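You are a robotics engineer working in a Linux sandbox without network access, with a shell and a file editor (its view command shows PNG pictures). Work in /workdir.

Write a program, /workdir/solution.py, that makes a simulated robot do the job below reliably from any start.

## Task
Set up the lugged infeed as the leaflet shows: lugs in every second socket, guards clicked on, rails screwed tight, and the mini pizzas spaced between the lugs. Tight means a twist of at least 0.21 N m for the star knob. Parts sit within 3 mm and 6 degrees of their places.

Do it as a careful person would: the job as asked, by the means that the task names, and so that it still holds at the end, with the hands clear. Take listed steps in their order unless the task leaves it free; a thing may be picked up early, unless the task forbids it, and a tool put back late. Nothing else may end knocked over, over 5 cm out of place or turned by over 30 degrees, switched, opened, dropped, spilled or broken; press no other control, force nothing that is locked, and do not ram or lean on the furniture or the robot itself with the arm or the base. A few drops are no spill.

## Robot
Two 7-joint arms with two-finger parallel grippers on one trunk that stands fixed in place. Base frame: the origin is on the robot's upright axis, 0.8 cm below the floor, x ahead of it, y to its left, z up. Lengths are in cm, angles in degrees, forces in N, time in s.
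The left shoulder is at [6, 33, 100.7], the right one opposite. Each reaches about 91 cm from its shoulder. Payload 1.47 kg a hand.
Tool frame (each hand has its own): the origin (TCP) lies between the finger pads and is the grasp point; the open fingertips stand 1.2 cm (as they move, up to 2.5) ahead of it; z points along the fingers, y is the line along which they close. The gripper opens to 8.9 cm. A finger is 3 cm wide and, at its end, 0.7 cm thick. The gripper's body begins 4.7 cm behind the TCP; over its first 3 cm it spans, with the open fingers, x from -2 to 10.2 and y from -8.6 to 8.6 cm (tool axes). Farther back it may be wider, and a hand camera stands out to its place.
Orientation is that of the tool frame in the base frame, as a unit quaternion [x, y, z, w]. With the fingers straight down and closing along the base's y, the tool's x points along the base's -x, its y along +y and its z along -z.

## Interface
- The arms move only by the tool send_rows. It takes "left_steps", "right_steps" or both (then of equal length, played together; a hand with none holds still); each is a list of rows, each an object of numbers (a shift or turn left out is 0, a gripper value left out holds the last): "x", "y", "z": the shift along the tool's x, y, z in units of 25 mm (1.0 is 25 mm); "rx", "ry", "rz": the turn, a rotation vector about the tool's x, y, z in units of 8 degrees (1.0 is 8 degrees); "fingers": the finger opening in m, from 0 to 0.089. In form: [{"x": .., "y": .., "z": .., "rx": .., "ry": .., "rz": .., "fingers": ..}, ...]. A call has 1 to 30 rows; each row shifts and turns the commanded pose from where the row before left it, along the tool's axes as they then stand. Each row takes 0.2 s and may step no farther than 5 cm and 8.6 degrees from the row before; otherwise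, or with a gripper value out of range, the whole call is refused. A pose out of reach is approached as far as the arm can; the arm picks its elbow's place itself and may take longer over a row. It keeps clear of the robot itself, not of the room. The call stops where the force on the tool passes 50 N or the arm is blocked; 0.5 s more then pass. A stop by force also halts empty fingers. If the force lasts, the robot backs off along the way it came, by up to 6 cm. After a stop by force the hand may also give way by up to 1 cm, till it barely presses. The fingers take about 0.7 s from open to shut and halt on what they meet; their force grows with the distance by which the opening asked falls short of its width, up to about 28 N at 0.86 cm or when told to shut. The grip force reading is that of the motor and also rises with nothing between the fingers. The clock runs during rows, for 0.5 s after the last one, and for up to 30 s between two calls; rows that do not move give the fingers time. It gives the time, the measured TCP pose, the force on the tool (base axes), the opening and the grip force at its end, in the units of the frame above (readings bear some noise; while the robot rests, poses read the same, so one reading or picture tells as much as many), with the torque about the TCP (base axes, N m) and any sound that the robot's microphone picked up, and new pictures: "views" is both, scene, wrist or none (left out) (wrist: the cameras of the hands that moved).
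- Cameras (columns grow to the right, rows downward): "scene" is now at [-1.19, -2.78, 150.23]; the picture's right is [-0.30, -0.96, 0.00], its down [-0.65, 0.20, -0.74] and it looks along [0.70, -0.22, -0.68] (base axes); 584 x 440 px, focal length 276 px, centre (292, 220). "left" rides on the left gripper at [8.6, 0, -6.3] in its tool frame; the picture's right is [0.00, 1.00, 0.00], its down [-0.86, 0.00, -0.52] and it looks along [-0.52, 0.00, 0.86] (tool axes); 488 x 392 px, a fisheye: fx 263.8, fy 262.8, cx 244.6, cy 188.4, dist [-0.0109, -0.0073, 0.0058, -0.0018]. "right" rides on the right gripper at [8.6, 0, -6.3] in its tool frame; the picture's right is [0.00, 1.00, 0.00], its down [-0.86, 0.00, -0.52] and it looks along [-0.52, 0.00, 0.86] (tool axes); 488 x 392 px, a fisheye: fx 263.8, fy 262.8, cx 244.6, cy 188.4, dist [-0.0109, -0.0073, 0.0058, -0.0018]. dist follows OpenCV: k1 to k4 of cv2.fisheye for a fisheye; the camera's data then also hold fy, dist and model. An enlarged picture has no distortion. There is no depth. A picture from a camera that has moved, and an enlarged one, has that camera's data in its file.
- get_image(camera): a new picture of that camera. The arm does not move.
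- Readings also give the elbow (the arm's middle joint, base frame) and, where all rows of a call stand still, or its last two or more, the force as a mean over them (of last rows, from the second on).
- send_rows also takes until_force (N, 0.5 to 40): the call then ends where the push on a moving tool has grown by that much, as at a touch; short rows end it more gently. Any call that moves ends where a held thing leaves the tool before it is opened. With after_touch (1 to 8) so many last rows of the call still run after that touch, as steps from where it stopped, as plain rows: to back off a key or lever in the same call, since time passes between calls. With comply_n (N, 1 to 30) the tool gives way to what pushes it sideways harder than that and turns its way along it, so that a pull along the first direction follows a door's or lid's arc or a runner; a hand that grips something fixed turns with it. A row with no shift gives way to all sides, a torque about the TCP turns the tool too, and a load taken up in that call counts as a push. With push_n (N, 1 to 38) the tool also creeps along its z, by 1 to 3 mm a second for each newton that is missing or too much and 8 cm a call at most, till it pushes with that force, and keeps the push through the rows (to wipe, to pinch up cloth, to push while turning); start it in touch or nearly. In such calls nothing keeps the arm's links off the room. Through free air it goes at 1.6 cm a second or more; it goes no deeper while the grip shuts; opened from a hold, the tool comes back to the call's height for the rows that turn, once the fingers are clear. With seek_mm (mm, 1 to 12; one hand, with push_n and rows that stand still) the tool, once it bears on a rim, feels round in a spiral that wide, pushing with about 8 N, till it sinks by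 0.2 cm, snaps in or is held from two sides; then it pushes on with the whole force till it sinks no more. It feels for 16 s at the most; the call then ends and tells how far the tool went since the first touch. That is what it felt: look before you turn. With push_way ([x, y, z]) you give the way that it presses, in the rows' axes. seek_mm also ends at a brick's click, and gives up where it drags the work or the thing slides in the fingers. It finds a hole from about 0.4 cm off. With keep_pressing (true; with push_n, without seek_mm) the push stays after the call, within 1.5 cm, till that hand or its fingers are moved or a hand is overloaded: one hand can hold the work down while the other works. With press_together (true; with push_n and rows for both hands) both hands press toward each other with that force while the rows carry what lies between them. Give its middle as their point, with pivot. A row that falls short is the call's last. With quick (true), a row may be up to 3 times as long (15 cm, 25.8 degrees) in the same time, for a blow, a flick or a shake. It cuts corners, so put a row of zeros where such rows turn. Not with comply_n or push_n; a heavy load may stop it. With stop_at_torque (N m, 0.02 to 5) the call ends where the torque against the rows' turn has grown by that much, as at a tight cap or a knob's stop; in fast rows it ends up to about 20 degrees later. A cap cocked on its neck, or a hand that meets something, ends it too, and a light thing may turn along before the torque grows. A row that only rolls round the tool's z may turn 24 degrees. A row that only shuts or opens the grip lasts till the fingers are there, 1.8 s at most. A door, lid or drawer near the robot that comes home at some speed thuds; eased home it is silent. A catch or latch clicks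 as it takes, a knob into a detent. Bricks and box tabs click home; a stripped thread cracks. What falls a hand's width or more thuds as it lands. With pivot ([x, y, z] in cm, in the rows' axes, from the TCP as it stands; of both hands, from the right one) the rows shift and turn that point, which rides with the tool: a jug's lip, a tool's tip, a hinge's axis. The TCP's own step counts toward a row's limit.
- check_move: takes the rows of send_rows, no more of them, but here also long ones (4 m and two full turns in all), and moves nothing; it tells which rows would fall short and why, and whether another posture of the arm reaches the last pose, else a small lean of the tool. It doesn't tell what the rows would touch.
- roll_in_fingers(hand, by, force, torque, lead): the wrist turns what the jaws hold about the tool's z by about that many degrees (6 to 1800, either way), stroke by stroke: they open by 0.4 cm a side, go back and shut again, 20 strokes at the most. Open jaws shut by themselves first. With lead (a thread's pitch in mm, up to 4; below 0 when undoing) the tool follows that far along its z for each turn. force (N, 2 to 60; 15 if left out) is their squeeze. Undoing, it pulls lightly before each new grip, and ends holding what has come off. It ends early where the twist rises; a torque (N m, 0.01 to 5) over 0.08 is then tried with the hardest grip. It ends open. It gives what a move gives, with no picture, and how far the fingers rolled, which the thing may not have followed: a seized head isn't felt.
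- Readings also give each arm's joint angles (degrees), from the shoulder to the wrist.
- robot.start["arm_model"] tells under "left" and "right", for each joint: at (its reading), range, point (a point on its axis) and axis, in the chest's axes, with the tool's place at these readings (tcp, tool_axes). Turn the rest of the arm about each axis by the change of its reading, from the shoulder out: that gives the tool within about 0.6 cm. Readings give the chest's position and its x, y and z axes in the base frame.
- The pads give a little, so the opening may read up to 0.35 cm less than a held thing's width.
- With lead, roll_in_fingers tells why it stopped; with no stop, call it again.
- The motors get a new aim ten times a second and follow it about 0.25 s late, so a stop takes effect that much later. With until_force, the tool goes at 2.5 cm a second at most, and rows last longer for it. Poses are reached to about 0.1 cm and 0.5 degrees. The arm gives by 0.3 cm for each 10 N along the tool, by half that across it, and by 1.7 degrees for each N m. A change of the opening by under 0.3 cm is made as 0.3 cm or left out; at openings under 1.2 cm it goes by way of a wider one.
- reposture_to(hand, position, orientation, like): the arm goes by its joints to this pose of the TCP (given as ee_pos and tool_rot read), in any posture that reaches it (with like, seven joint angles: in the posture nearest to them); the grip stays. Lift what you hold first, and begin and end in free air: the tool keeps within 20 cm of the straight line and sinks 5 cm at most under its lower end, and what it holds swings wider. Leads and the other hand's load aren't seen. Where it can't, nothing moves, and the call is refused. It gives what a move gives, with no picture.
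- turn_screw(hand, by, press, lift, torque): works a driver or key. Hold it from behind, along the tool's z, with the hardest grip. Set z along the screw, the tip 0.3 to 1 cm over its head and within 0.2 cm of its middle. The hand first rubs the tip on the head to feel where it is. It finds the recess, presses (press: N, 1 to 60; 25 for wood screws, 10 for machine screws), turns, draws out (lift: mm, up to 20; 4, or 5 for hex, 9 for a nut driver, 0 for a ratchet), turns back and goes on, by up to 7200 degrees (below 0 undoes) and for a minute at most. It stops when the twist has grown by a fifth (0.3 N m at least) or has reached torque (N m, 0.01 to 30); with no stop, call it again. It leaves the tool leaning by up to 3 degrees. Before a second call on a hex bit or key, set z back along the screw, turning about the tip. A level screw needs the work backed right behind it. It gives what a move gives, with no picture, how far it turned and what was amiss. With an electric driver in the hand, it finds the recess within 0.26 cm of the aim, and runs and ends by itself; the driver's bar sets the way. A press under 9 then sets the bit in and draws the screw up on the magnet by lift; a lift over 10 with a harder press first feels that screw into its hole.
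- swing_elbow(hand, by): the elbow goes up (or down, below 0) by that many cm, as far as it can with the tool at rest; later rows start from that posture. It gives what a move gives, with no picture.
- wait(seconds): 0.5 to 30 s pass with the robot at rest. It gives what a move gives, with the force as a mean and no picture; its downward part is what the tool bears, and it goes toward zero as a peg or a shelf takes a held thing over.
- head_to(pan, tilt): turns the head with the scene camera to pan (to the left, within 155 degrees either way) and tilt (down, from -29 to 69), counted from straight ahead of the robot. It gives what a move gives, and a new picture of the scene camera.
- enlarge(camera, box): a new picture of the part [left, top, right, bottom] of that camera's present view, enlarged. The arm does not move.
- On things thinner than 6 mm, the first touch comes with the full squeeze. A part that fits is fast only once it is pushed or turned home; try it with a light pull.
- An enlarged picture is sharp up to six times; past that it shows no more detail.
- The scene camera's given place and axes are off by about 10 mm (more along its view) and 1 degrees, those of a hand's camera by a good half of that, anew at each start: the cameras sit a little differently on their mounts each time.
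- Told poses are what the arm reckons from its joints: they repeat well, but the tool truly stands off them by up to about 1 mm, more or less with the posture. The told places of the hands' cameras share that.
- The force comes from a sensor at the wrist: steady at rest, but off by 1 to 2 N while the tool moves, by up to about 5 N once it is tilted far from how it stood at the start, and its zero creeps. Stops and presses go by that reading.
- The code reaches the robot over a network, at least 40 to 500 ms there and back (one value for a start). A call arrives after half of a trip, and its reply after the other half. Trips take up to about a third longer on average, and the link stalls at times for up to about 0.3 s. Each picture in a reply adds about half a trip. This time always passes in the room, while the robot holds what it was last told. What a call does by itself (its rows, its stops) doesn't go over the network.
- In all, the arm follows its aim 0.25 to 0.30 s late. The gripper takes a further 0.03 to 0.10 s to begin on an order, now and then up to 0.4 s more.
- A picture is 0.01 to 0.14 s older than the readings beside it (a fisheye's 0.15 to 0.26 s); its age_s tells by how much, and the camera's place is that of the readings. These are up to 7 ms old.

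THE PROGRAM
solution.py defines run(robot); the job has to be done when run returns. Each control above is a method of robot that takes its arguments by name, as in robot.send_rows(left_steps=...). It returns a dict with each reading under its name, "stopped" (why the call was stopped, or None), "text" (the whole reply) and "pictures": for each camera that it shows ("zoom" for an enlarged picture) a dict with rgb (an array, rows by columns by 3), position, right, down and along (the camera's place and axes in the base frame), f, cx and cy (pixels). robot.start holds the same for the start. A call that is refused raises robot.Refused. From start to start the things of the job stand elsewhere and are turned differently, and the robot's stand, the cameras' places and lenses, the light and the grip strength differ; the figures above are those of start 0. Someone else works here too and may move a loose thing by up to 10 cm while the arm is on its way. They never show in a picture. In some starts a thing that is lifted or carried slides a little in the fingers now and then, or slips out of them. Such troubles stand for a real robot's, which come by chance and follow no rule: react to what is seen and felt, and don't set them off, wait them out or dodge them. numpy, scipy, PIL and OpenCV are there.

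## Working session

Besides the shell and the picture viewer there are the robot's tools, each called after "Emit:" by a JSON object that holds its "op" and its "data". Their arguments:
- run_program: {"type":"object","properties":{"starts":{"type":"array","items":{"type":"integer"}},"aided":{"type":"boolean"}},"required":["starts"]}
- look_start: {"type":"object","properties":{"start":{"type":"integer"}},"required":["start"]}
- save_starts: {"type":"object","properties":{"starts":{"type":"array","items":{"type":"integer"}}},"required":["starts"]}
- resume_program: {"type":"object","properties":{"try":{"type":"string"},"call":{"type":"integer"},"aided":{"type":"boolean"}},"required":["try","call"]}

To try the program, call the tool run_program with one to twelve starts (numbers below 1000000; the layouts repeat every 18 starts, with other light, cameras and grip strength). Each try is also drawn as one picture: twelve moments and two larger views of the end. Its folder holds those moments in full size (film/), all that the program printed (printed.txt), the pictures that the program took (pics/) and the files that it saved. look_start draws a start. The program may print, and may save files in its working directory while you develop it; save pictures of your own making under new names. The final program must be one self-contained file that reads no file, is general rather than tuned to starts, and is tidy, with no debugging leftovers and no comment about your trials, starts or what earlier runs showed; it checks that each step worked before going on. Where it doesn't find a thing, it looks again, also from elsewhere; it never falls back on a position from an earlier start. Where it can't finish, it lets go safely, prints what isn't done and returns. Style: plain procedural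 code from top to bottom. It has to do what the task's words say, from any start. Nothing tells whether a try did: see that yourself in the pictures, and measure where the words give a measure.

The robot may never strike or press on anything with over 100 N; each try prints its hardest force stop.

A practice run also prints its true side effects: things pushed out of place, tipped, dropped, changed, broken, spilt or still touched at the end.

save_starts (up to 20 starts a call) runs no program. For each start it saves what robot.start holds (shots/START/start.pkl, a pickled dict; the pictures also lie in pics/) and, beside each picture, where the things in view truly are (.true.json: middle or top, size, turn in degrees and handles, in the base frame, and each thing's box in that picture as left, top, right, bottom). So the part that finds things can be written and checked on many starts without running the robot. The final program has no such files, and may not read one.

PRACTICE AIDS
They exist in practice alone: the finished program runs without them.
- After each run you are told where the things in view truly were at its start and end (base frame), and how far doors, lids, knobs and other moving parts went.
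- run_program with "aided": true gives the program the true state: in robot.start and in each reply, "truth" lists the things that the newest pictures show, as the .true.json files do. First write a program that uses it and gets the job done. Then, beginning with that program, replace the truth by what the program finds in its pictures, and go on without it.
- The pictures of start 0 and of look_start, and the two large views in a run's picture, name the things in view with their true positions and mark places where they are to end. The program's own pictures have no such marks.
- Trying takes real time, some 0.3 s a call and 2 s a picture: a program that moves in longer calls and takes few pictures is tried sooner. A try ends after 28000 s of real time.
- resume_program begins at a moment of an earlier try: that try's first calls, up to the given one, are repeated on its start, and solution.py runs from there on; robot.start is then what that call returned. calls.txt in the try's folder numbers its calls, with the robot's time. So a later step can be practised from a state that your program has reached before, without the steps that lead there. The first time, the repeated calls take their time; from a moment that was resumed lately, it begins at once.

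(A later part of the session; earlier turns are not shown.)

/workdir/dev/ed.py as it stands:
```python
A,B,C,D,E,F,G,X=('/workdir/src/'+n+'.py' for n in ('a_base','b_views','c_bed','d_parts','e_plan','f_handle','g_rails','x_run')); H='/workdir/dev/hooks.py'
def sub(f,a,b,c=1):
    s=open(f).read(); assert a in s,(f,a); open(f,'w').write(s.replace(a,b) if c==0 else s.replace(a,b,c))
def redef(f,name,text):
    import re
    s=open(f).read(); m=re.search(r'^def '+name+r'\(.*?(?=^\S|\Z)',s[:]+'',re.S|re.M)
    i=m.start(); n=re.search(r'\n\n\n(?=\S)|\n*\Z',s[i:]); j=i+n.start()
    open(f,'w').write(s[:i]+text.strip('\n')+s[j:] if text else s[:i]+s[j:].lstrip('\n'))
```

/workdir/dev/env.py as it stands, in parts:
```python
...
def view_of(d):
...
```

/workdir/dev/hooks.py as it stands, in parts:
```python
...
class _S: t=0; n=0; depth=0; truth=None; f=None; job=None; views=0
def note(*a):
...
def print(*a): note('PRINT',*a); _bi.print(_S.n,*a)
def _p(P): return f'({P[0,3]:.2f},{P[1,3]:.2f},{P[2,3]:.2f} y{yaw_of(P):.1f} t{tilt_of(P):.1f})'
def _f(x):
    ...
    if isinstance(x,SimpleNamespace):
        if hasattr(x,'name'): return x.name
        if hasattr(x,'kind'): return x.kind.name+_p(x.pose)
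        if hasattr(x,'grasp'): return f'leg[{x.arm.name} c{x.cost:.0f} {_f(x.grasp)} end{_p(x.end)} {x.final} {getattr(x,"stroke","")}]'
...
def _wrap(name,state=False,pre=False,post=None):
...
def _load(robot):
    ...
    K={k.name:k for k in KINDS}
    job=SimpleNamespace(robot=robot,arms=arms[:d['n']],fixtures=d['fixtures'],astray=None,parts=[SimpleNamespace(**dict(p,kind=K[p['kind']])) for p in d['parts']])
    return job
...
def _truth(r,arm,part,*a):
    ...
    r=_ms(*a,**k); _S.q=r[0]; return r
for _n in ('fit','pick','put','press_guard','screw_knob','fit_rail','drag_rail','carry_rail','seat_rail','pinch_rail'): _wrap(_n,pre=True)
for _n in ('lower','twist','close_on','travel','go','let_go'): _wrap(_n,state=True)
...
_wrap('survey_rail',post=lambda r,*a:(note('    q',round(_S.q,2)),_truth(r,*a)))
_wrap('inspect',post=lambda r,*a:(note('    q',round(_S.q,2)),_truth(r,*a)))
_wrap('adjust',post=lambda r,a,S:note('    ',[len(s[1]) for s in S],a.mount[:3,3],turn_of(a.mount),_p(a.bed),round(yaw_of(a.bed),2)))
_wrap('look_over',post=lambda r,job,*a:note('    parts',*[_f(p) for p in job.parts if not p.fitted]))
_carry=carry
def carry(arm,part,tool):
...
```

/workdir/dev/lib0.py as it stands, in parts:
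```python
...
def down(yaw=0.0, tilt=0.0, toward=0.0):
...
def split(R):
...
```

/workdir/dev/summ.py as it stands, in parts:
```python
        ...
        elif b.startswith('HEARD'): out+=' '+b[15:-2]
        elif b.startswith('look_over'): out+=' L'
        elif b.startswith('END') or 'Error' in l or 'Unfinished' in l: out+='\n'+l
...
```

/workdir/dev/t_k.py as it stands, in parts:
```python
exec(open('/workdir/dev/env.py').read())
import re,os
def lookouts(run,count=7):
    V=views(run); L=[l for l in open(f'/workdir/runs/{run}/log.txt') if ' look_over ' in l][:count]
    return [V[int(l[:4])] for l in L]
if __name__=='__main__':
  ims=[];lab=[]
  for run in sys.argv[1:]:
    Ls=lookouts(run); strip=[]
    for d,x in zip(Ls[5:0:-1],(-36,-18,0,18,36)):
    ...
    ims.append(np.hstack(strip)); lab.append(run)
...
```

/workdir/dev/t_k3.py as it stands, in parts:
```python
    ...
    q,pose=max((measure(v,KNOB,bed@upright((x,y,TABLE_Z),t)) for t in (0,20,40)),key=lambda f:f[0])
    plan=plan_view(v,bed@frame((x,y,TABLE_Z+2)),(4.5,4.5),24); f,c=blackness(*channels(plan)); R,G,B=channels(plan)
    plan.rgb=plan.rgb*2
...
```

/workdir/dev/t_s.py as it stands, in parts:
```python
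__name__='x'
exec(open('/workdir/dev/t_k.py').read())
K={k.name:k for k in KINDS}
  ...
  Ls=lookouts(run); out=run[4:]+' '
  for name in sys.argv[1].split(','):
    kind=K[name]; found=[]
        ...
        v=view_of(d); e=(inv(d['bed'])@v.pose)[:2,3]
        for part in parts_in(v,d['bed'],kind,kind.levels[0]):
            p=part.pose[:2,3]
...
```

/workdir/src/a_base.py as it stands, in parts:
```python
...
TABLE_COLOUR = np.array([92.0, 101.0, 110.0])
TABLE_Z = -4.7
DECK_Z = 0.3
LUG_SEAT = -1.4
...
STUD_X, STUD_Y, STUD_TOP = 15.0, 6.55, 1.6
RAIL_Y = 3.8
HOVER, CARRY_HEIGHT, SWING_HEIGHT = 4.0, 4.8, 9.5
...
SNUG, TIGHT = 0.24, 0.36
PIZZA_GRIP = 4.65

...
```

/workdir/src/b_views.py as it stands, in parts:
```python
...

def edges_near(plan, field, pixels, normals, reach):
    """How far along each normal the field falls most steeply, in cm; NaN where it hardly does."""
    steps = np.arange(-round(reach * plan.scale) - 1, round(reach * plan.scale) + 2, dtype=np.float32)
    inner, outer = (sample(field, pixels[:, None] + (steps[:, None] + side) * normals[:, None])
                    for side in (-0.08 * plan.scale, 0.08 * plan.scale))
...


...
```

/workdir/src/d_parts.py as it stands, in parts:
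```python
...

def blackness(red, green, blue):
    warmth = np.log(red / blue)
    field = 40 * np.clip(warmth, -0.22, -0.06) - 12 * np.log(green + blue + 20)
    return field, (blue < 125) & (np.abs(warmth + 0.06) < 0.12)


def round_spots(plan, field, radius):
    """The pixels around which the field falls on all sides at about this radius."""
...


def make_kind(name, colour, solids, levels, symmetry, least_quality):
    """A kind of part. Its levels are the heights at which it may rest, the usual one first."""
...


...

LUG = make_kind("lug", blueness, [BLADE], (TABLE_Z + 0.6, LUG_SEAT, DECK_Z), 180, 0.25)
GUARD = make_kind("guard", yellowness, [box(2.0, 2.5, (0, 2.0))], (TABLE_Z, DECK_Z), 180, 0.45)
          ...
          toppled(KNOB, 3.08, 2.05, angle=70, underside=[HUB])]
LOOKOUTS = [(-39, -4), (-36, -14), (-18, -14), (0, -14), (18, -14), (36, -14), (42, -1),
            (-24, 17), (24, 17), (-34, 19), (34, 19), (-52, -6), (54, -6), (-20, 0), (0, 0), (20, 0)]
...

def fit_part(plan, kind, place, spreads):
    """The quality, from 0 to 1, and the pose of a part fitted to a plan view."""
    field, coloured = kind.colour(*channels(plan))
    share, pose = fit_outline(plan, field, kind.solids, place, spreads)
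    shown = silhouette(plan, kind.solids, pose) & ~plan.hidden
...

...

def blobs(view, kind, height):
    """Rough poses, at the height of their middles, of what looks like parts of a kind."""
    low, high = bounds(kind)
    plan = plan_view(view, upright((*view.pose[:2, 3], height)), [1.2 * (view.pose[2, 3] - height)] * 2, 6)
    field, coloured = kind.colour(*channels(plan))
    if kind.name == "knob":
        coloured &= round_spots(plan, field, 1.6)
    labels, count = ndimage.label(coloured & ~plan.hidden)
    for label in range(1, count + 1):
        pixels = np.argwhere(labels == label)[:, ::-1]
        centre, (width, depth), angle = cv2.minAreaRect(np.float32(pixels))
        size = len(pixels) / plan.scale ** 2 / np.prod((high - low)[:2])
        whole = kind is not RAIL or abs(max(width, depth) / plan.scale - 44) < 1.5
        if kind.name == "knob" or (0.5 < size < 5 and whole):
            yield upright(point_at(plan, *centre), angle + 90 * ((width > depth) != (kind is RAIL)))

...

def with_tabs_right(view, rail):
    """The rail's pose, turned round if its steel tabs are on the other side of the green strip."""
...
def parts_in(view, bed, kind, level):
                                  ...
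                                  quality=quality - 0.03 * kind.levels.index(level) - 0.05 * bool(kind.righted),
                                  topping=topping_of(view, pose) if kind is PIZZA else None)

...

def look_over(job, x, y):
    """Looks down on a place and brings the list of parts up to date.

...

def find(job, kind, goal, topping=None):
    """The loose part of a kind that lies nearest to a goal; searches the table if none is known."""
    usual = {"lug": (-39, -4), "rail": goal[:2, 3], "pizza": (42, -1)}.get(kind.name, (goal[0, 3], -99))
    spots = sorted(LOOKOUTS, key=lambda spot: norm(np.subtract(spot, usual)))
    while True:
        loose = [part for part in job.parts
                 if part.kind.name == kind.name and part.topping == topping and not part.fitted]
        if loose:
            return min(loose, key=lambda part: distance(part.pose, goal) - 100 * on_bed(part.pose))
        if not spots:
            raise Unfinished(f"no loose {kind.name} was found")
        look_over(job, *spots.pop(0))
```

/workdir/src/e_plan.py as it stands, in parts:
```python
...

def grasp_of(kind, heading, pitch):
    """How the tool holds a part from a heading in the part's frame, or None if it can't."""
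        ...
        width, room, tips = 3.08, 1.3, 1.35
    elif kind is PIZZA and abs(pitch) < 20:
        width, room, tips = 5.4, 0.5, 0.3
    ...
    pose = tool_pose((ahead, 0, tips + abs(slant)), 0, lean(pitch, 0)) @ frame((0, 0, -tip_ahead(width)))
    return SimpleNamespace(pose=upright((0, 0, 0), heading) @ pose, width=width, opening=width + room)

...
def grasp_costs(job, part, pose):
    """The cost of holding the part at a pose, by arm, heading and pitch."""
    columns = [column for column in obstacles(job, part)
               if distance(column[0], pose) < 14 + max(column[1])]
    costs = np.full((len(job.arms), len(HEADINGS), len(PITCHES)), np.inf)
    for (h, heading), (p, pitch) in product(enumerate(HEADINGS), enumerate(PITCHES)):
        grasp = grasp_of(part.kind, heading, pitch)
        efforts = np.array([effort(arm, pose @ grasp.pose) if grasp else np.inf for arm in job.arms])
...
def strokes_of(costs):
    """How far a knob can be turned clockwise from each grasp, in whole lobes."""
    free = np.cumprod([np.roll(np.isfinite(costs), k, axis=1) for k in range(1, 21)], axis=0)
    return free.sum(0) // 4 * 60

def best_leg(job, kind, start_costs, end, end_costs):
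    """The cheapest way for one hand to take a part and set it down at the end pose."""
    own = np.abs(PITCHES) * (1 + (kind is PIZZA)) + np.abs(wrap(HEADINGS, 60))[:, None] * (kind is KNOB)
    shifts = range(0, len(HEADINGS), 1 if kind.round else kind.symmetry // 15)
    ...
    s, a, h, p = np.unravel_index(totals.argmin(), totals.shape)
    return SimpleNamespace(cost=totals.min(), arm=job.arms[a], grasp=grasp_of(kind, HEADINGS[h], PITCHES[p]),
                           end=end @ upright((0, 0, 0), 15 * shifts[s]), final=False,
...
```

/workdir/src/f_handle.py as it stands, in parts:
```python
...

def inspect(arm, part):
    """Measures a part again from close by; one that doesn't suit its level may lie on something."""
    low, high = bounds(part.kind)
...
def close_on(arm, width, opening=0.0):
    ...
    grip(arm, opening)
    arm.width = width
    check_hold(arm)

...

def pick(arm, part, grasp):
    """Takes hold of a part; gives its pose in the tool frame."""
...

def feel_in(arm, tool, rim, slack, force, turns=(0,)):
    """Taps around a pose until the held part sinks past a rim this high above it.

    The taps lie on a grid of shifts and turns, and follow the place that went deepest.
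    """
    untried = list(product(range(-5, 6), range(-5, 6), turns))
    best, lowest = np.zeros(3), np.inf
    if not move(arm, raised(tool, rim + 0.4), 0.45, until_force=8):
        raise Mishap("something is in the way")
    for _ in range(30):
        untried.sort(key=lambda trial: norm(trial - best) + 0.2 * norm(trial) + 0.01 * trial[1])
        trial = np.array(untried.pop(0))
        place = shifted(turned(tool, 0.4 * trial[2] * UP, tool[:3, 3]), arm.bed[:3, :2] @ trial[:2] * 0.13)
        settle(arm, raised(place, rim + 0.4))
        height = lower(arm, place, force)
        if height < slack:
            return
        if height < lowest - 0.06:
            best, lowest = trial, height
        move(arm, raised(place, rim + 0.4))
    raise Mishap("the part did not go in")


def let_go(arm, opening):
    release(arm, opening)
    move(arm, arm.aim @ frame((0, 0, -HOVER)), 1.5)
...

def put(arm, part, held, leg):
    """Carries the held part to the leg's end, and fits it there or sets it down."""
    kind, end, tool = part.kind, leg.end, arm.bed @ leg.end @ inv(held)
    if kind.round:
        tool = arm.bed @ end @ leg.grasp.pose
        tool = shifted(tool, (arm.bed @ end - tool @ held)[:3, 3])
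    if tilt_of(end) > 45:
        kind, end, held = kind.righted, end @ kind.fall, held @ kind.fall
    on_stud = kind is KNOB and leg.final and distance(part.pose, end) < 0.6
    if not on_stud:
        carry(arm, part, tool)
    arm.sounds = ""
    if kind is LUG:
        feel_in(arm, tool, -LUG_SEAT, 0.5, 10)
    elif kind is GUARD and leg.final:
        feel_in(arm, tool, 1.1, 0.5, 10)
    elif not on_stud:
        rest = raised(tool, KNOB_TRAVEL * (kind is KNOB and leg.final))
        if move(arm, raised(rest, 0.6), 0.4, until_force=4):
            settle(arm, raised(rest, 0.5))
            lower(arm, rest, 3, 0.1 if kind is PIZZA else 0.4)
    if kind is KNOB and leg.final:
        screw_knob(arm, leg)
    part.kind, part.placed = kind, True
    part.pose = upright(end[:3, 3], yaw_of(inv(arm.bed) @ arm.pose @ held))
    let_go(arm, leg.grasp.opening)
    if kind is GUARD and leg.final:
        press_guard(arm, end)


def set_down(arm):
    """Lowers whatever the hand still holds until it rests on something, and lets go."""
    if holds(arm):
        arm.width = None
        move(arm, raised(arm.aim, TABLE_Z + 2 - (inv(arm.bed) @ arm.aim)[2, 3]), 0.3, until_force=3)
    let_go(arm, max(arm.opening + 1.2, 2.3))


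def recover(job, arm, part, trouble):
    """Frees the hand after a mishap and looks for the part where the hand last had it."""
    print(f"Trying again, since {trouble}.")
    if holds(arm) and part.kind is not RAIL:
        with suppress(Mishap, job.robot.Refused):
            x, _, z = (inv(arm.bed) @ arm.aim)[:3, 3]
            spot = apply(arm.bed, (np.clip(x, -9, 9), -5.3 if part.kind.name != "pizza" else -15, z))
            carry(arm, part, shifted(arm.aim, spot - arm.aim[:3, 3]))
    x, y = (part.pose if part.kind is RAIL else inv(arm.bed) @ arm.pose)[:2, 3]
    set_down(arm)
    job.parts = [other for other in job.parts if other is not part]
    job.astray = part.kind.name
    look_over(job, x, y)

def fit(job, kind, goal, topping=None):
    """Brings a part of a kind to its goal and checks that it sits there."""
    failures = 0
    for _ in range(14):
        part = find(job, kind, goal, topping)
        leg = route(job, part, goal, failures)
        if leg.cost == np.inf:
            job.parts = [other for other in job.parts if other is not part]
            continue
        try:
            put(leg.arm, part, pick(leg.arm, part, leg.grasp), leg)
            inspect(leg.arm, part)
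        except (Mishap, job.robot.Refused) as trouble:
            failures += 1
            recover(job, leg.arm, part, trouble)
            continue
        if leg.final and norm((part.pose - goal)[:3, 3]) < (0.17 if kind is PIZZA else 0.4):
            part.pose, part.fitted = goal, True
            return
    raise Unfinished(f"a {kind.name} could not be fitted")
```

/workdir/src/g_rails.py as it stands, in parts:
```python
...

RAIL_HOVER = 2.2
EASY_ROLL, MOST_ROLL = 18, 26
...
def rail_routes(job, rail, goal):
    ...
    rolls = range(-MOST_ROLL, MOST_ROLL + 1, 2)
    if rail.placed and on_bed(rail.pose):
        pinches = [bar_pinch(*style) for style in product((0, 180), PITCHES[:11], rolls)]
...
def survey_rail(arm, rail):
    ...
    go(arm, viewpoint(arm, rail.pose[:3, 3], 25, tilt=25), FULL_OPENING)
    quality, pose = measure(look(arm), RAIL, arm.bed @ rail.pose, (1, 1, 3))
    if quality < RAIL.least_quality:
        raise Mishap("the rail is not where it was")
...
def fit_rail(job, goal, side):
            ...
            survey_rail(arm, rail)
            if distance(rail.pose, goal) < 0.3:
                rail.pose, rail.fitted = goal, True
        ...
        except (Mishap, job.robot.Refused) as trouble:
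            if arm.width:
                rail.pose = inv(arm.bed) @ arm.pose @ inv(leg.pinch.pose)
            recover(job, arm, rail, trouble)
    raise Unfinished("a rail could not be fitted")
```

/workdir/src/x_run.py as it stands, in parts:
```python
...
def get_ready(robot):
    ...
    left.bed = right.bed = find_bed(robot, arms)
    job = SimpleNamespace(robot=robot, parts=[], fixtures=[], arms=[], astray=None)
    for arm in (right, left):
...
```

View /workdir/dev/o.png

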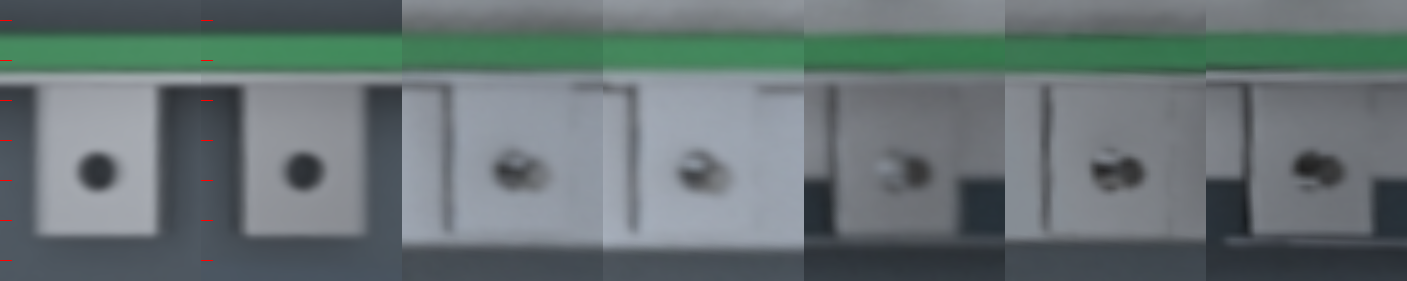

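```bash
cd /workdir && cp -r src /tmp/src_018 && python3 - <<'E'
exec(open('dev/ed.py').read())
sub(A,"RAIL_Y = 3.8","RAIL_Y = 3.75")
sub(A,"TABLE_Z = -4.7","TABLE_Z, TABLE_EDGE = -4.7, -21.0")
sub(A,"PIZZA_GRIP = 4.65","TRAY_Z, BOARD_Z = TABLE_Z + 2.0, TABLE_Z + 0.8\nPIZZA_GRIP = 4.65")
# ---- views
sub(B,'def edges_near(plan, field, pixels, normals, reach):\n    """How far along each normal the field falls','def edges_near(plan, pixels, normals, reach):\n    """How far along each normal the plan\'s field falls')
sub(B,"sample(field, pixels[:, None]","sample(plan.field, pixels[:, None]")
redef(B,'fit_outline','''
def fit_outline(plans, solids, place, spreads):
    """Finds the changes for which the solids at place(changes) lie on the edges of the plans' fields.

    Gives the share of the outline that does so, and the pose.
    """
    changes, spreads = np.zeros(len(spreads)), np.array(spreads, float)
    for reach in (0.8, 0.5, 0.3, 0.2, 0.15):
        pose, traces = place(changes * spreads), []
        for plan in plans:
            points, normals = outline(plan, solids, pose)
            if len(points) < 6:
                return 0.0, pose
            pixels = project(plan, apply(pose, points))
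            gaps = np.nan_to_num(edges_near(plan, pixels, normals, reach), nan=1e3)
            traces.append((plan, points, normals / plan.scale, pixels + gaps[:, None] * plan.scale * normals))

        def misfit(trial):
            moved = place(trial * spreads)
            misses = np.concatenate([((edges - project(plan, apply(moved, points), float)) * normals).sum(1)
                                     for plan, points, normals, edges in traces]) / (0.6 * reach)
            return np.r_[misses / np.hypot(1, misses), 0.5 * trial]

        result = least_squares(misfit, changes, method="lm", max_nfev=10 * len(changes) + 10)
        changes = result.x
    return np.mean(np.abs(result.fun[:-len(changes)]) < 0.75), place(changes * spreads)
''')
# ---- parts
redef(D,'blackness','''
def blackness(red, green, blue):
    warmth = np.log(red / blue)
    field = 20 * np.clip(warmth, -0.22, -0.04) - 12 * np.log(green + blue + 20)
    return field, (blue < 125) & (np.abs(warmth + 0.07) < 0.17)
''')
redef(D,'round_spots','''
def knob_spots(plan):
    """The pixels that are darker or less blue than all that lies a knob's radius around them."""
    red, green, blue = channels(plan)
    x, y = np.meshgrid(*[np.arange(-2.5 * plan.scale, 2.5 * plan.scale + 1) / plan.scale] * 2)
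    away = np.hypot(x, y) + 1e-6
    ring = np.exp(-((away - 1.55) / 0.3) ** 2)
    scores = 0
    for field in (-12 * np.log(green + blue + 20), 80 * np.clip(np.log(red / blue), -0.22, -0.02)):
        slopes = [cv2.Sobel(field, -1, *order, scale=plan.scale / 8) for order in ((1, 0), (0, 1))]
        size = np.hypot(*slopes) + 4
        scores += np.maximum(0, sum(cv2.filter2D(slope / size, -1, -way / away * ring / ring.sum())
                                    for slope, way in zip(slopes, (x, y))))
    return (scores > 0.22) & (scores == ndimage.maximum_filter(scores, 2 * plan.scale))
''')
redef(D,'make_kind','''
def make_kind(name, colour, solids, levels, symmetry, good, plain=None):
    """A kind of part.

    levels: the heights at which it may rest, the usual one first.
    good: the quality of fit from which one look at it is trusted.
    plain: the contrast that its top stays under and its underside passes.
    """
    return SimpleNamespace(name=name, colour=colour, solids=solids, levels=levels, symmetry=symmetry,
                           good=good, plain=plain, round=symmetry < 180, righted=None, flipped=False)
''')
redef(D,'toppled','''
def toppled(kind, width, height, yaw=0, angle=90, underside=(), plain=None):
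    """The kind as it lies after falling over, to be gripped across a width at its former height."""
    solids = [*kind.solids, *underside]
    fall = frame(turn=(0, angle, 0)) @ upright((0, 0, -height), yaw)
    middle = -apply(fall, np.concatenate(solids))[:, 2].min()
    fall = raised(fall, middle)
    fallen = make_kind(kind.name, kind.colour, [apply(fall, solid) for solid in solids],
                       (TABLE_Z, BOARD_Z, TRAY_Z, DECK_Z), 360, 1.0, plain)
    fallen.righted, fallen.flipped = kind, bool(kind.righted)
    fallen.fall, fallen.width, fallen.middle = fall, width, middle
    return fallen
''')
s=open(D).read(); i=s.index('LUG = make_kind'); j=s.index('LOOKOUTS =')
open(D,'w').write(s[:i]+'''LUG = make_kind("lug", blueness, [BLADE], (TRAY_Z + LUG_SEAT, LUG_SEAT, DECK_Z, TABLE_Z), 180, 0.3)
GUARD = make_kind("guard", yellowness, [box(2.0, 2.5, (0, 2.0))], (TABLE_Z, BOARD_Z, TRAY_Z, DECK_Z), 180, 0.7, 1.3)
RAIL = make_kind("rail", greenness, [STRIP], (TABLE_Z, DECK_Z, 2.5), 360, 0.6)
KNOB = make_kind("knob", blackness, STAR, (TABLE_Z, BOARD_Z, TRAY_Z, DECK_Z), 60, 0.65, 2.2)
PIZZA = make_kind("pizza", brownness, [CRUST], (BOARD_Z, TABLE_Z, DECK_Z, 1.8), 15, 0.75)
KINDS = [LUG, GUARD, RAIL, KNOB, PIZZA]
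LYING_GUARD = toppled(GUARD, 5.0, 1.0)
LYING_KNOB = toppled(KNOB, 3.08, 2.05, angle=82, underside=[HUB])
FALLEN = [toppled(LUG, 2.8, 3.3, underside=[PEG]), toppled(LUG, 1.0, 3.3, 90, underside=[PEG]),
          LYING_GUARD, toppled(GUARD, 4.0, 1.0, 90), toppled(LYING_GUARD, 5.0, 2.0, plain=GUARD.plain),
          LYING_KNOB, toppled(LYING_KNOB, 3.08, LYING_KNOB.middle, angle=98, plain=KNOB.plain)]
'''+s[j:])
redef(D,'fit_part','''
def side_up_suits(view, kind, pose):
    """Whether the face that is up looks as it should: a top is plain, an underside is not."""
    shades = colours_at(view, pose, rings(*[(r, bounds(kind)[1][2]) for r in (0.1, 0.3, 0.45, 0.7, 0.85)])
                        * (*bounds(kind)[1][:2], 1)).sum(1)
    dark, light = np.percentile(shades, (8, 92))
    return kind.plain is None or (light > kind.plain * dark) == kind.flipped
''')
redef(D,'measure','''
def measure(views, kind, guess, spreads=(1, 1, 20)):
    """Refines a part's pose; gives the fit's quality, from 0 to 1, and the pose.

    The spreads tell how far x, y and the turn may be off; three more also free the height and the tilt.
    """
    low, high = bounds(kind)
    middle = apply(guess, (low + high) / 2)
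    half = np.maximum(high - low, high[2] - low[2])[:2] / 2 + 2.5
    plans = [plan_view(view, upright(middle, yaw_of(guess)), half, 12 if kind is RAIL else 24) for view in views]
    plans = [plan for plan in plans if plan.hidden[silhouette(plan, kind.solids, guess)].mean() < 0.45]
    if len(plans) <= len(views) / 2:
        return 0.0, guess
    for plan in plans:
        plan.field, plan.coloured = kind.colour(*channels(plan))

    def place(change):
        x, y, turn, z, *tilt = np.r_[change, 0, 0, 0][:6]
        return shifted(turned(guess, (*tilt, turn), middle), (x, y, z))

    share, pose = fit_outline(plans, kind.solids, place, spreads)
    shown = np.concatenate([plan.coloured[silhouette(plan, kind.solids, pose) & ~plan.hidden] for plan in plans])
    share *= min(1, (1.5 if kind.flipped else 1.25) * shown.sum() / max(len(shown), 100))
    return share * (1 if side_up_suits(plans[0], kind, pose) else 0.6), pose
''')
redef(D,'blobs','''
def blobs(view, kind, height):
    """Rough poses, at the height of their middles, of what looks like parts of a kind."""
    low, high = bounds(kind)
    plan = plan_view(view, upright((*view.pose[:2, 3], height)), [32 if kind is RAIL else 22] * 2, 6)
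    _, coloured = kind.colour(*channels(plan))
    labels, count = ndimage.label((knob_spots(plan) if kind.name == "knob" else coloured) & ~plan.hidden)
    for label in range(1, count + 1):
        pixels = np.argwhere(labels == label)[:, ::-1]
        centre, (width, depth), angle = cv2.minAreaRect(np.float32(pixels))
        size = len(pixels) / plan.scale ** 2 / np.prod((high - low)[:2])
        whole = kind is not RAIL or abs(max(width, depth) / plan.scale - 44) < 4
        if kind.name == "knob" or (0.4 < size < 5 and whole):
            yield upright(point_at(plan, *centre), angle + 90 * ((width > depth) != (kind is RAIL)))
''')
redef(D,'with_tabs_right','''
def with_tabs_right(job, view, bed, rail):
    """The rail's pose, turned round if its steel tabs are on the other side of the green strip.

    On the steel deck the tabs hardly show, so there a rail points the way it was last held.
    """
    tabs = box((-16, -14, 14, 16), (-3.6, -2.8, -2.0), (0.4,))
    options = rail, rail @ upright((0, 0.4, 0), 180)
    if on_bed(inv(bed) @ rail):
        return max(options, key=lambda pose: (inv(bed @ job.astray.pose) @ pose)[0, 0])
    return max(options, key=lambda pose: np.abs(
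        colours_at(view, pose, tabs) - colours_at(view, pose, tabs * (0.75, 1, 1))).sum())
''')
redef(D,'seen_at','''
def masked(job, view, bed, level):
    """The view without the fitted parts, and for what lies on the table without the bed."""
    hidden = view.hidden.copy()
    for part in job.parts:
        if part.fitted and part.kind is not RAIL:
            hidden |= silhouette(view, part.kind.solids, bed @ part.pose, 1)
    if level < LUG_SEAT - 0.5:
        deck = [box((x, x + 3.1), BED_HALF[1], (DECK_Z,)) for x in np.arange(-31, 30, 3.1)]
        hidden |= silhouette(view, deck, bed, 1)
    return SimpleNamespace(**{**vars(view), "hidden": hidden})


def may_rest(job, kind, pose):
    """Whether a pose is at a level that suits what lies under it."""
    if on_bed(pose):
        return pose[2, 3] > LUG_SEAT - 0.1
    ground = max([TABLE_Z] + [top for place, half, _, top in job.fixtures
                              if np.all(np.abs((inv(place) @ pose)[:2, 3]) < half)])
    in_tray = kind is LUG and ground != BOARD_Z and abs(pose[2, 3] - LUG.levels[0]) < 0.1
    return pose[1, 3] > TABLE_EDGE and (in_tray or abs(pose[2, 3] - ground) < 0.1)
''')
redef(D,'parts_in','''
def parts_in(job, view, bed, kind, level):
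    """The parts of a kind that a view from above shows at a level, with poses in the bed frame.

    A part is doubtful unless it plainly stands as such parts do at first.
    """
    view, middle = masked(job, view, bed, level), np.mean(bounds(kind), axis=0)
    for blob in blobs(view, kind, bed[2, 3] + level + middle[2]):
        if not may_rest(job, kind, raised(inv(bed) @ blob, -middle[2])):
            continue
        turns = {"lug": (0, yaw_of(bed) - yaw_of(blob)), "guard": (0, 90), "knob": (0, 20, 40)}.get(kind.name, (0,))
        if kind.righted and not kind.flipped:
            turns = range(0, 360, 60 if kind.name == "knob" else 90)
        quality, pose = max((measure([view], kind, blob @ upright((0, 0, 0), turn) @ frame(-middle))
                             for turn in turns), key=lambda fit: fit[0])
        doubtful = quality < kind.good or level != kind.levels[0] or bool(kind.righted)
        if not doubtful or (is_astray(job, kind) and quality > (0.5 if kind.name == "knob" else 0.2)):
            pose = with_tabs_right(job, view, bed, pose) if kind is RAIL else pose
            yield SimpleNamespace(kind=kind, pose=inv(bed) @ pose, quality=quality, doubtful=doubtful,
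                                  topping=topping_of(view, pose) if kind is PIZZA else None,
                                  fitted=False, placed=False, stuck=False)


def is_astray(job, kind):
    return job.astray is not None and job.astray.kind.name == kind.name
''')
redef(D,'look_over','''
def look_down(job, x, y):
    arm = nearest_arm(job, (x, y, 0))
    go(arm, viewpoint(arm, (x, y, DECK_Z - 2 if on_bed(frame((x, y, 0))) else TABLE_Z), 27, tilt=25), FULL_OPENING)
    return look(arm), arm.bed


def note_parts(job, view, bed):
    """Brings the list of parts up to date with a view from above.

    Once a part has gone astray, its kind is also looked for on other surfaces and fallen over.
    """
    seen = [part for kind in KINDS + FALLEN for level in kind.levels
            if is_astray(job, kind) or (level == kind.levels[0] and not kind.righted)
            for part in parts_in(job, view, bed, kind, level)]
    older = [part for part in job.parts if not part.fitted and distance(part.pose, inv(bed) @ view.pose) > 5]
    job.parts = [part for part in job.parts if part.fitted]
    for part in sorted(seen + older, key=lambda part: (part.doubtful, -part.quality)):
        others = job.parts + job.ghosts * part.doubtful
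        if all(other.kind.name != part.kind.name or distance(other.pose, part.pose) > 2.9 for other in others):
            job.parts.append(part)


def note_board(job, view, bed):
    """Notes the blue board on which the pizzas wait."""
    plan = plan_view(view, upright((*view.pose[:2, 3], bed[2, 3] + BOARD_Z)), (25, 25), 4)
    red, _, blue = channels(plan)
    labels, count = ndimage.label((blue > 1.6 * red) & ~plan.hidden)
    for label in range(1, count + 1):
        centre, size, angle = cv2.minAreaRect(np.float32(np.argwhere(labels == label)[:, ::-1]))
        if min(size) > 10 * plan.scale:
            job.fixtures.append((inv(bed) @ upright(point_at(plan, *centre), angle),
                                 np.array(size) / 2 / plan.scale, 0, BOARD_Z))


def surroundings(arm, part, margin):
    low, high = bounds(part.kind)
    return apply(arm.bed @ part.pose, box(*zip(low - margin, high + margin)))


def best_posture(views, bed, part):
    """The quality, the pose and the way of lying with which a part suits several views best."""
    middle = apply(bed @ part.pose, np.mean(bounds(part.kind), axis=0))
    fits = []
    for kind in KINDS + FALLEN:
        if kind.name == part.kind.name:
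            turns = (0,) if kind is RAIL or kind is PIZZA else range(0, 180 if kind.flipped else kind.symmetry, 30)
            leans = [(0, 0, 0)] + [lean(25, way) for way in range(0, 360, 60) if kind is PIZZA]
            for turn, tilt, lift in product(turns, leans, (-1, 0, 1)):
                guess = frame(middle + lift * UP, tilt) @ upright((0, 0, 0), yaw_of(bed @ part.pose) + turn)
                guess = guess @ frame(-np.mean(bounds(kind), axis=0))
                fits.append((*measure(views, kind, guess, (1, 1, 20, 1, 20, 20)), kind))
    return max(fits, key=lambda fit: fit[0] - tilt_of(fit[1]) / 400)


def examine(job, part):
    """Looks at a doubtful part from three sides, to see whether it is one and how it lies."""
    arm, views = nearest_arm(job, part.pose[:3, 3]), []
    away = -1 if part.pose[1, 3] < 4 else 1
    for aside in ((0, 0), (-6, 4 * away), (6, 4 * away)):
        height = 26 if part.kind is RAIL else 17
        go(arm, viewpoint(arm, (*part.pose[:2, 3] + aside, 0), height, tilt=25), FULL_OPENING)
        view = look(arm) if part.kind is RAIL else look_closely(arm, surroundings(arm, part, 2))
        views.append(masked(job, view, arm.bed, part.pose[2, 3]))
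    quality, pose, kind = best_posture(views, arm.bed, part)
    if quality > 0.55:
        part.kind, part.pose, part.doubtful = kind, inv(arm.bed) @ pose, False
    else:
        job.ghosts.append(part)
        forget(job, part)


def forget(job, part):
    job.parts = [other for other in job.parts if other is not part]
''')
redef(D,'find','''
def find(job, kind, goal, topping=None):
    """The loose part of a kind that suits a goal best; searches the table if none is known.

    Parts on the bed are in the way and come first, those that no hand got at come last.
    """
    usual = {"lug": (-39, -4), "rail": goal[:2, 3], "pizza": (42, -1)}.get(kind.name, (goal[0, 3], -99))
    start = job.astray.pose[:2, 3] if is_astray(job, kind) else usual
    spots = sorted(LOOKOUTS, key=lambda spot: norm(np.subtract(spot, start)))
    while True:
        loose = [part for part in job.parts
                 if part.kind.name == kind.name and part.topping == topping and not part.fitted]
        part = min(loose, default=None, key=lambda part: (
            part.stuck, not on_bed(part.pose), -part.quality if part.doubtful else distance(part.pose, goal)))
        if part and part.doubtful:
            examine(job, part)
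        elif part and not part.stuck:
            return part
        elif spots:
            note_parts(job, *look_down(job, *spots.pop(0)))
        elif not is_astray(job, kind):
            job.astray, spots = SimpleNamespace(kind=kind, pose=goal), list(LOOKOUTS)
        else:
            raise Unfinished(f"no {kind.name} was found that a hand can get at")
''')
# ---- plan
sub(E,"52, 60)\n","52, 60)\nNUDGES = ((0, 0, 0), (0.6, 0, 0), (-0.6, 0, 0), (0, 0, 0.35))\nSTYLES = list(product(PITCHES, NUDGES))\n")
sub(E,"def grasp_of(kind, heading, pitch):","def grasp_of(kind, heading, pitch, nudge):")
sub(E,"kind is PIZZA and abs(pitch) < 20","kind is PIZZA")
sub(E,"upright((0, 0, 0), heading) @ pose, width","upright((0, 0, 0), heading) @ shifted(pose, nudge), width")
sub(E,"by arm, heading and pitch","by arm, heading and style")
sub(E,"len(HEADINGS), len(PITCHES))","len(HEADINGS), len(STYLES))")
sub(E,"(p, pitch) in product(enumerate(HEADINGS), enumerate(PITCHES)):\n        grasp = grasp_of(part.kind, heading, pitch)","(p, style) in product(enumerate(HEADINGS), enumerate(STYLES)):\n        grasp = grasp_of(part.kind, heading, *style)")
sub(E,"    own = np.abs(PITCHES) * (1 + (kind is PIZZA)) + np.abs(wrap(HEADINGS, 60))[:, None] * (kind is KNOB)","    own = [abs(pitch) * (1 + (kind is PIZZA)) + 20 * any(nudge) for pitch, nudge in STYLES]\n    own = own + np.abs(wrap(HEADINGS, 60))[:, None] * (kind is KNOB)")
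sub(E,"HEADINGS[h], PITCHES[p])","HEADINGS[h], *STYLES[p])")
sub(E,"    return free.sum(0) // 4 * 60","    return free.sum(0) // 4 * 60 * [not any(nudge) for _, nudge in STYLES]")
sub(E,"from each grasp, in whole lobes","from each centred grasp, in whole lobes")
# ---- handle
redef(F,'inspect','''
def inspect(job, arm, part):
    """Measures a part again from close by."""
    view = masked(job, look_closely(arm, surroundings(arm, part, 1)), arm.bed, part.pose[2, 3])
    quality, pose = measure([view], part.kind, arm.bed @ part.pose)
    if quality < 0.5:
        raise Mishap(f"the {part.kind.name} is not where it was")
    part.pose = inv(arm.bed) @ pose
''')
sub(F,"def pick(arm, part, grasp):","def pick(job, arm, part, grasp):")
sub(F,"    inspect(arm, part)\n    pose","    inspect(job, arm, part)\n    pose")
sub(F,"    arm.width = width\n","    arm.width, arm.gripped_at = width, arm.aim\n")
redef(F,'feel_in','''
def feel_in(arm, tool, rim, slack, force, turns=(0,)):
    """Taps around a pose until the held part sinks past a rim this high above it.

    The taps lie on a grid of shifts and turns, and follow the place that went deepest.
    A touch above the rim shows that the part has slid down in the fingers.
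    """
    untried = list(product(range(-5, 6), range(-5, 6), turns))
    best, lowest, slid = np.zeros(3), np.inf, 0.0
    if not move(arm, raised(tool, rim + 1.4), 0.45, until_force=8):
        raise Mishap("something is in the way")
    for _ in range(40):
        untried.sort(key=lambda trial: norm(trial - best) + 0.2 * norm(trial) + 0.01 * trial[1])
        trial = np.array(untried.pop(0))
        place = shifted(turned(tool, 0.4 * trial[2] * UP, tool[:3, 3]), arm.bed[:3, :2] @ trial[:2] * 0.13)
        settle(arm, raised(place, arm.aim[2, 3] - tool[2, 3]))
        height = lower(arm, place, force)
        slid = np.clip(height - rim - 0.1, slid, 1.0)
        if height < slack + slid:
            return
        if height < lowest - 0.06:
            best, lowest = trial, height
        move(arm, raised(place, rim + slid + 0.5))
    raise Mishap("the part did not go in")
''')
redef(F,'press_guard','''
def has_clicked(arm):
    return "snap" in arm.sounds or "click" in arm.sounds


def press_guard(arm, guard):
    """Presses a guard down with the shut fingertips, harder and harder, until it clicks."""
    heading, swing = heading_and_swing(arm.aim)
    top = apply(arm.bed @ guard, (0, 0, 2 + 1.5 * np.sin(np.radians(norm(swing)))))
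    tool = tool_pose(top, heading, swing) @ frame((0, 0, -tip_ahead(2)))
    grip(arm, 2)
    settle(arm, raised(tool, 1.4))
    if lower(arm, tool) > 0.6:
        raise Mishap("the guard is not over its block")
    for force in (16, 23, 30, 38, 38):
        if not has_clicked(arm):
            send(arm, [arm.aim] * 12, push_n=force, push_way=(-tool[2, :3]).tolist())
    move(arm, raised(arm.aim, HOVER), 1)
    if not has_clicked(arm):
        raise Mishap("the guard did not click")
    grip(arm, 6.2)
''')
redef(F,'screw_knob','''
def start_thread(arm, rest, axis):
    """Turns the held knob on the tip of its stud, here and there, until it resists a light pull."""
    for trial in sorted(product(range(-2, 3), repeat=2), key=norm):
        shift = arm.bed[:3, :2] @ trial * 0.15
        move(arm, shifted(rest, shift + (arm.aim[2, 3] - rest[2, 3]) * UP))
        lower(arm, shifted(rest, shift), 3, 0.4)
        move(arm, raised(arm.aim, -0.2))
        pressed = arm.aim
        twist(arm, axis + shift, -60, 8)
        if not move(arm, raised(arm.aim, 1.1), 0.1, until_force=7):
            move(arm, raised(arm.aim, pressed[2, 3] - arm.aim[2, 3]))
            return
        twist(arm, axis + shift, 60)
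    raise Mishap("the knob did not catch the thread")


def screw_knob(arm, leg):
    """Screws the held knob down its stud, stroke by stroke, and in small steps once it resists.

    It is done when the twist reads TIGHT, or has read SNUG and the lobes push the pads apart.
    """
    tool, axis = arm.bed @ leg.end @ leg.grasp.pose, (arm.bed @ leg.end)[:3, 3]
    strokes, careful, best, narrowest = 0, 0, 0.0, arm.opening
    while strokes * leg.stroke < 9 * 360:
        done = (heading_and_swing(tool)[0] - heading_and_swing(arm.aim)[0] + 20) % 360 - 20
        if done > leg.stroke - 2:
            strokes += 1
            release(arm, leg.grasp.opening)
            twist(arm, axis, done)
            settle(arm, raised(tool, max(0, KNOB_TRAVEL - THREAD_PITCH * strokes * leg.stroke / 360)))
            close_on(arm, leg.grasp.width)
            move(arm, raised(arm.aim, -0.15))
            narrowest = min(narrowest, arm.opening)
        elif careful:
            twist(arm, axis, -4, 2)
            careful, best = careful - 1, max(best, held_twist(arm))
            if best > TIGHT or (best > SNUG and arm.opening > narrowest + 0.13):
                return
        elif not twist(arm, axis, done - leg.stroke, 23.9 if (strokes + 1) * leg.stroke < 1700 else 8,
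                       stop_at_torque=0.12):
            careful = 15
    raise Mishap("the knob did not get tight")
''')
redef(F,'put','''
def put(arm, part, held, leg):
    """Carries the held part to the leg's end, and fits it there or sets it down."""
    kind, end, tool = part.kind, leg.end, arm.bed @ leg.end @ inv(held)
    if kind.round:
        tool = arm.bed @ end @ leg.grasp.pose
        tool = shifted(tool, (arm.bed @ end - tool @ held)[:3, 3])
    if tilt_of(end) > 45:
        kind, end, held = kind.righted, end @ kind.fall, held @ kind.fall
    to_screw = kind is KNOB and leg.final
    if to_screw and distance(part.pose, end) < 0.6 and not move(arm, raised(arm.aim, 1), 0.1, until_force=7):
        move(arm, arm.gripped_at)
    else:
        carry(arm, part, tool)
        arm.sounds = ""
        if kind is LUG:
            feel_in(arm, tool, -LUG_SEAT, 0.7, 10)
        elif kind is GUARD and leg.final:
            feel_in(arm, tool, 0.9, 0.6, 10)
        elif to_screw:
            move(arm, raised(tool, KNOB_TRAVEL + 1.2), 0.4, until_force=4)
            start_thread(arm, raised(tool, KNOB_TRAVEL), (arm.bed @ end)[:3, 3])
        elif move(arm, raised(tool, 0.8), 0.4, until_force=4):
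            settle(arm, raised(tool, 0.8))
            lower(arm, tool, 3, 0.1 if kind is PIZZA else 0.4)
    if to_screw:
        screw_knob(arm, leg)
    part.kind, part.placed = kind, True
    part.pose = upright(end[:3, 3], yaw_of(inv(arm.bed) @ arm.pose @ held))
    let_go(arm, leg.grasp.opening)
    if kind is GUARD and leg.final:
        press_guard(arm, end)
''')
redef(F,'set_down','''
def set_down(arm):
    """Takes whatever the hand still holds back to where it was gripped, and lets go."""
    if holds(arm):
        with suppress(Mishap, arm.robot.Refused):
            if distance(arm.aim, arm.gripped_at) > 1 and move(arm, raised(arm.aim, 2.5), 0.3, until_force=10):
                travel(arm, within_reach(arm, raised(arm.gripped_at, 2)), 7, 2)
        arm.width = None
        move(arm, raised(arm.aim, TABLE_Z + 2 - (inv(arm.bed) @ arm.aim)[2, 3]), 0.2, until_force=3)
    let_go(arm, max(arm.opening + 1.2, 2.3))
''')
redef(F,'recover','''
def recover(job, arm, part, trouble):
    """Frees the hand after a mishap and looks for the part where it was last known to be."""
    print(f"Trying again, since {trouble}.")
    if arm.width is not None and not holds(arm):
        part.pose = inv(arm.bed) @ arm.pose @ inv(arm.gripped_at) @ arm.bed @ part.pose
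    set_down(arm)
    forget(job, part)
    job.astray = part
    job.ghosts = [ghost for ghost in job.ghosts if distance(ghost.pose, part.pose) > 8]
    note_parts(job, *look_down(job, *part.pose[:2, 3]))
''')
redef(F,'fit','''
def fit(job, kind, goal, topping=None):
    """Brings a part of a kind to its goal and checks that it sits there."""
    failures = 0
    for _ in range(20):
        part = find(job, kind, goal, topping)
        leg = route(job, part, goal, failures)
        if leg.cost == np.inf:
            part.stuck = True
            continue
        try:
            put(leg.arm, part, pick(job, leg.arm, part, leg.grasp), leg)
            inspect(job, leg.arm, part)
        except (Mishap, job.robot.Refused) as trouble:
            failures += 1
            recover(job, leg.arm, part, trouble)
            continue
        if leg.final and distance(part.pose, goal) < (0.17 if kind is PIZZA else 0.4):
            part.pose, part.fitted = goal, True
            for other in job.parts:
                other.stuck = False
            return
    raise Unfinished(f"a {kind.name} could not be fitted")
''')
# ---- rails
sub(G,"measure(look(arm), RAIL","measure([look(arm)], RAIL")
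sub(G,"RAIL.least_quality","0.4")
sub(G,"            if distance(rail.pose, goal) < 0.3:","            ends = apply(inv(goal) @ rail.pose, box(STUD_X, (0,), (0,))) - box(STUD_X, (0,), (0,))\n            if np.all(np.abs(ends) < (0.6, 0.35, 0.6)):")
sub(G,"            if arm.width:\n                rail.pose = inv(arm.bed) @ arm.pose @ inv(leg.pinch.pose)\n","")
sub(G,"if rail.placed and on_bed(rail.pose):","if abs(rail.pose[1, 3] - goal[1, 3]) < 1.5 and norm(turn_of(inv(goal) @ rail.pose)) < 3:")
sub(G,"RAIL_HOVER = 2.2","RAIL_HOVER = 2.7")
# ---- run
sub(X,"astray=None)","astray=None, ghosts=[])")
sub(X,"        look_over(job, x, y)\n","        view, bed = look_down(job, x, y)\n        if not job.fixtures:\n            note_board(job, view, bed)\n        note_parts(job, view, bed)\n")
# ---- hooks
sub(H,"astray=None,","astray=None,ghosts=[],")
sub(H,"_wrap('inspect',post=lambda r,*a:(note('    q',round(_S.q,2)),_truth(r,*a)))","_wrap('inspect',post=lambda r,j,*a:(note('    q',round(_S.q,2)),_truth(r,*a)))\n_wrap('look_down'); _wrap('best_posture'); _wrap('examine',post=lambda r,j,p:_truth(r,j.arms[0],p)); _wrap('start_thread',pre=True)")
sub(H,"_wrap('look_over'","_wrap('note_parts'")
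sub(H,"if hasattr(x,'name'): return x.name","if hasattr(x,'name'): return x.name+''.join(f'#{i}' for i,k in enumerate(FALLEN) if k is x)")
sub(H,"return x.kind.name+_p(x.pose)","return _f(x.kind)+_p(x.pose)+(f'?{x.quality:.2f}' if getattr(x,'doubtful',0) else '')")
sub('dev/t_s.py',"parts_in(v,","parts_in(job,v,")
sub('dev/t_s.py',"  for name in","  job=SimpleNamespace(parts=[],fixtures=[],astray=None,ghosts=[]); note_board(job,view_of(Ls[0]),Ls[0]['bed']); out+=str([f[1].round(1) for f in job.fixtures]).replace('array','')\n  for name in")
sub('dev/t_k.py',"' look_over ' in l","' look_over ' in l or ' look_down ' in l")
sub('dev/summ.py',"elif b.startswith('look_over'): out+=' L'","elif b.startswith('look_down'): out+=' L'\n        elif b.startswith('best_posture'): out+=' E'+b.split('->')[1].split(',')[0].strip(' (')\n        elif b.startswith('examine') and '?' not in b: out+='='+b[10:].split('->')[0].strip()")
E
R=($(cat dev/surveys.txt)); time (python3 dev/t_s.py knob,guard ${R[@]:0:7} > /tmp/a & python3 dev/t_s.py knob,guard ${R[@]:7} > /tmp/b; wait); cat /tmp/a /tmp/b
```

```text
start2 [([ 8. , 11.7])](-36,-14)100@1,95@11 (-28,-15)100@9,100@10 (-7,-15)100@7,98@11 (26,-15)100@8,99@10 | (-18,-12)94@18,90@19 | 
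start3 [([ 8.1, 11.8])](-31,-14)100@5,100@12 (-8,-15)100@8,100@11 (2,-11)68@4,83@16 (30,-14)100@6,100@12 | (-19,-15)70@2 (13,-14)74@6,72@12 | 
start6 [([11.8,  8.1])](-11,-10)70@8,72@12 (-5,-16)100@5,99@13 (2,-13)100@3,99@16 (25,-14)100@8,99@11 | (-18,-12)74@18,75@18 (10,-13)78@8,79@10 | 
start9 [([ 8.1, 11.8])](-41,-15)100@4,96@11 (-9,-13)100@9,100@9 (2,-10)71@4,78@17 (10,-15)100@8,100@10 | (-19,-15)83@17,74@20 (20,-14)77@16,85@21 | 
start11 [([11.7,  8.1])](-36,-15)98@1,98@11 (-10,-13)100@8,100@10 (3,-13)100@4,100@15 (27,-16)99@9,100@10 | (-18,-14)76@18,80@18 (12,-13)89@6,99@13 | 
start13 [([11.8,  8.1])](-29,-15)100@7,100@11 (-1,-14)99@1,100@18 (26,-15)100@8,99@10 (31,-13)100@5,100@13 | (-14,-11)77@5,82@14 (15,-14)81@3,84@15 | 
start18 [([ 8.1, 11.8])](-8,-13)99@8,100@10 (2,-12)74@3,94@16 (7,-16)100@8,100@11 (29,-15)100@7,100@11 | (-22,-14)89@4,84@14 (15,-14)76@15,82@21 | 
start19 [([ 8. , 11.8])](-30,-12)96@7,99@11 (-9,-12)100@10,98@10 (3,-11)78@4,89@16 (13,-16)100@6,100@13 | (-20,-12)71@2,80@17 (21,-15)100@3,85@16 | 
start22 [([ 8.1, 11.8])](-11,-14)100@7,100@11 (-4,-15)100@4,100@15 (4,-10)68@5,79@14 (13,-10)70@6,76@13 | (-18,-12)97@18,80@19 (22,-15)90@4,100@15 | 
start26 [([11.8,  8.1])](-30,-14)98@6,100@12 (3,-11)68@5,75@16 (9,-11)81@9,73@10 (26,-15)100@8,100@10 | (-18,-12)99@18,80@19 (18,-13)80@18,81@19 | 
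start28 [([ 8. , 11.6])](-4,-15)100@4,100@15 (4,-11)72@14 (11,-11)76@8,79@11 (29,-14)100@7,100@11 | (-18,-14)97@17,90@19 (18,-15)100@2,84@18 | 
start30 [([ 8.1, 11.8])](-37,-15)99@1,99@11 (1,-17)100@3,97@17 (10,-12)100@8,100@11 (30,-14)100@5,100@13 | (-16,-12)99@16,93@19 (16,-12)76@17,76@20 | 
start33 [([ 8.1, 11.8])](-9,-17)100@10,100@10 (-3,-13)100@3,100@16 (4,-17)100@5,100@14 (12,-15)100@6,100@12 | (-16,-15)99@16,82@21 (18,-14)79@18,76@18 | 
start34 [([ 8.1, 11.8])](-42,-15)100@7,100@13 (-6,-11)81@6,88@12 (4,-15)100@4,99@14 (11,-13)99@7,100@11 | (-21,-12)78@4,99@14 (18,-13)77@17,78@18 | 
real	3m18.415s
user	6m28.342s
sys	0m0.349s
```

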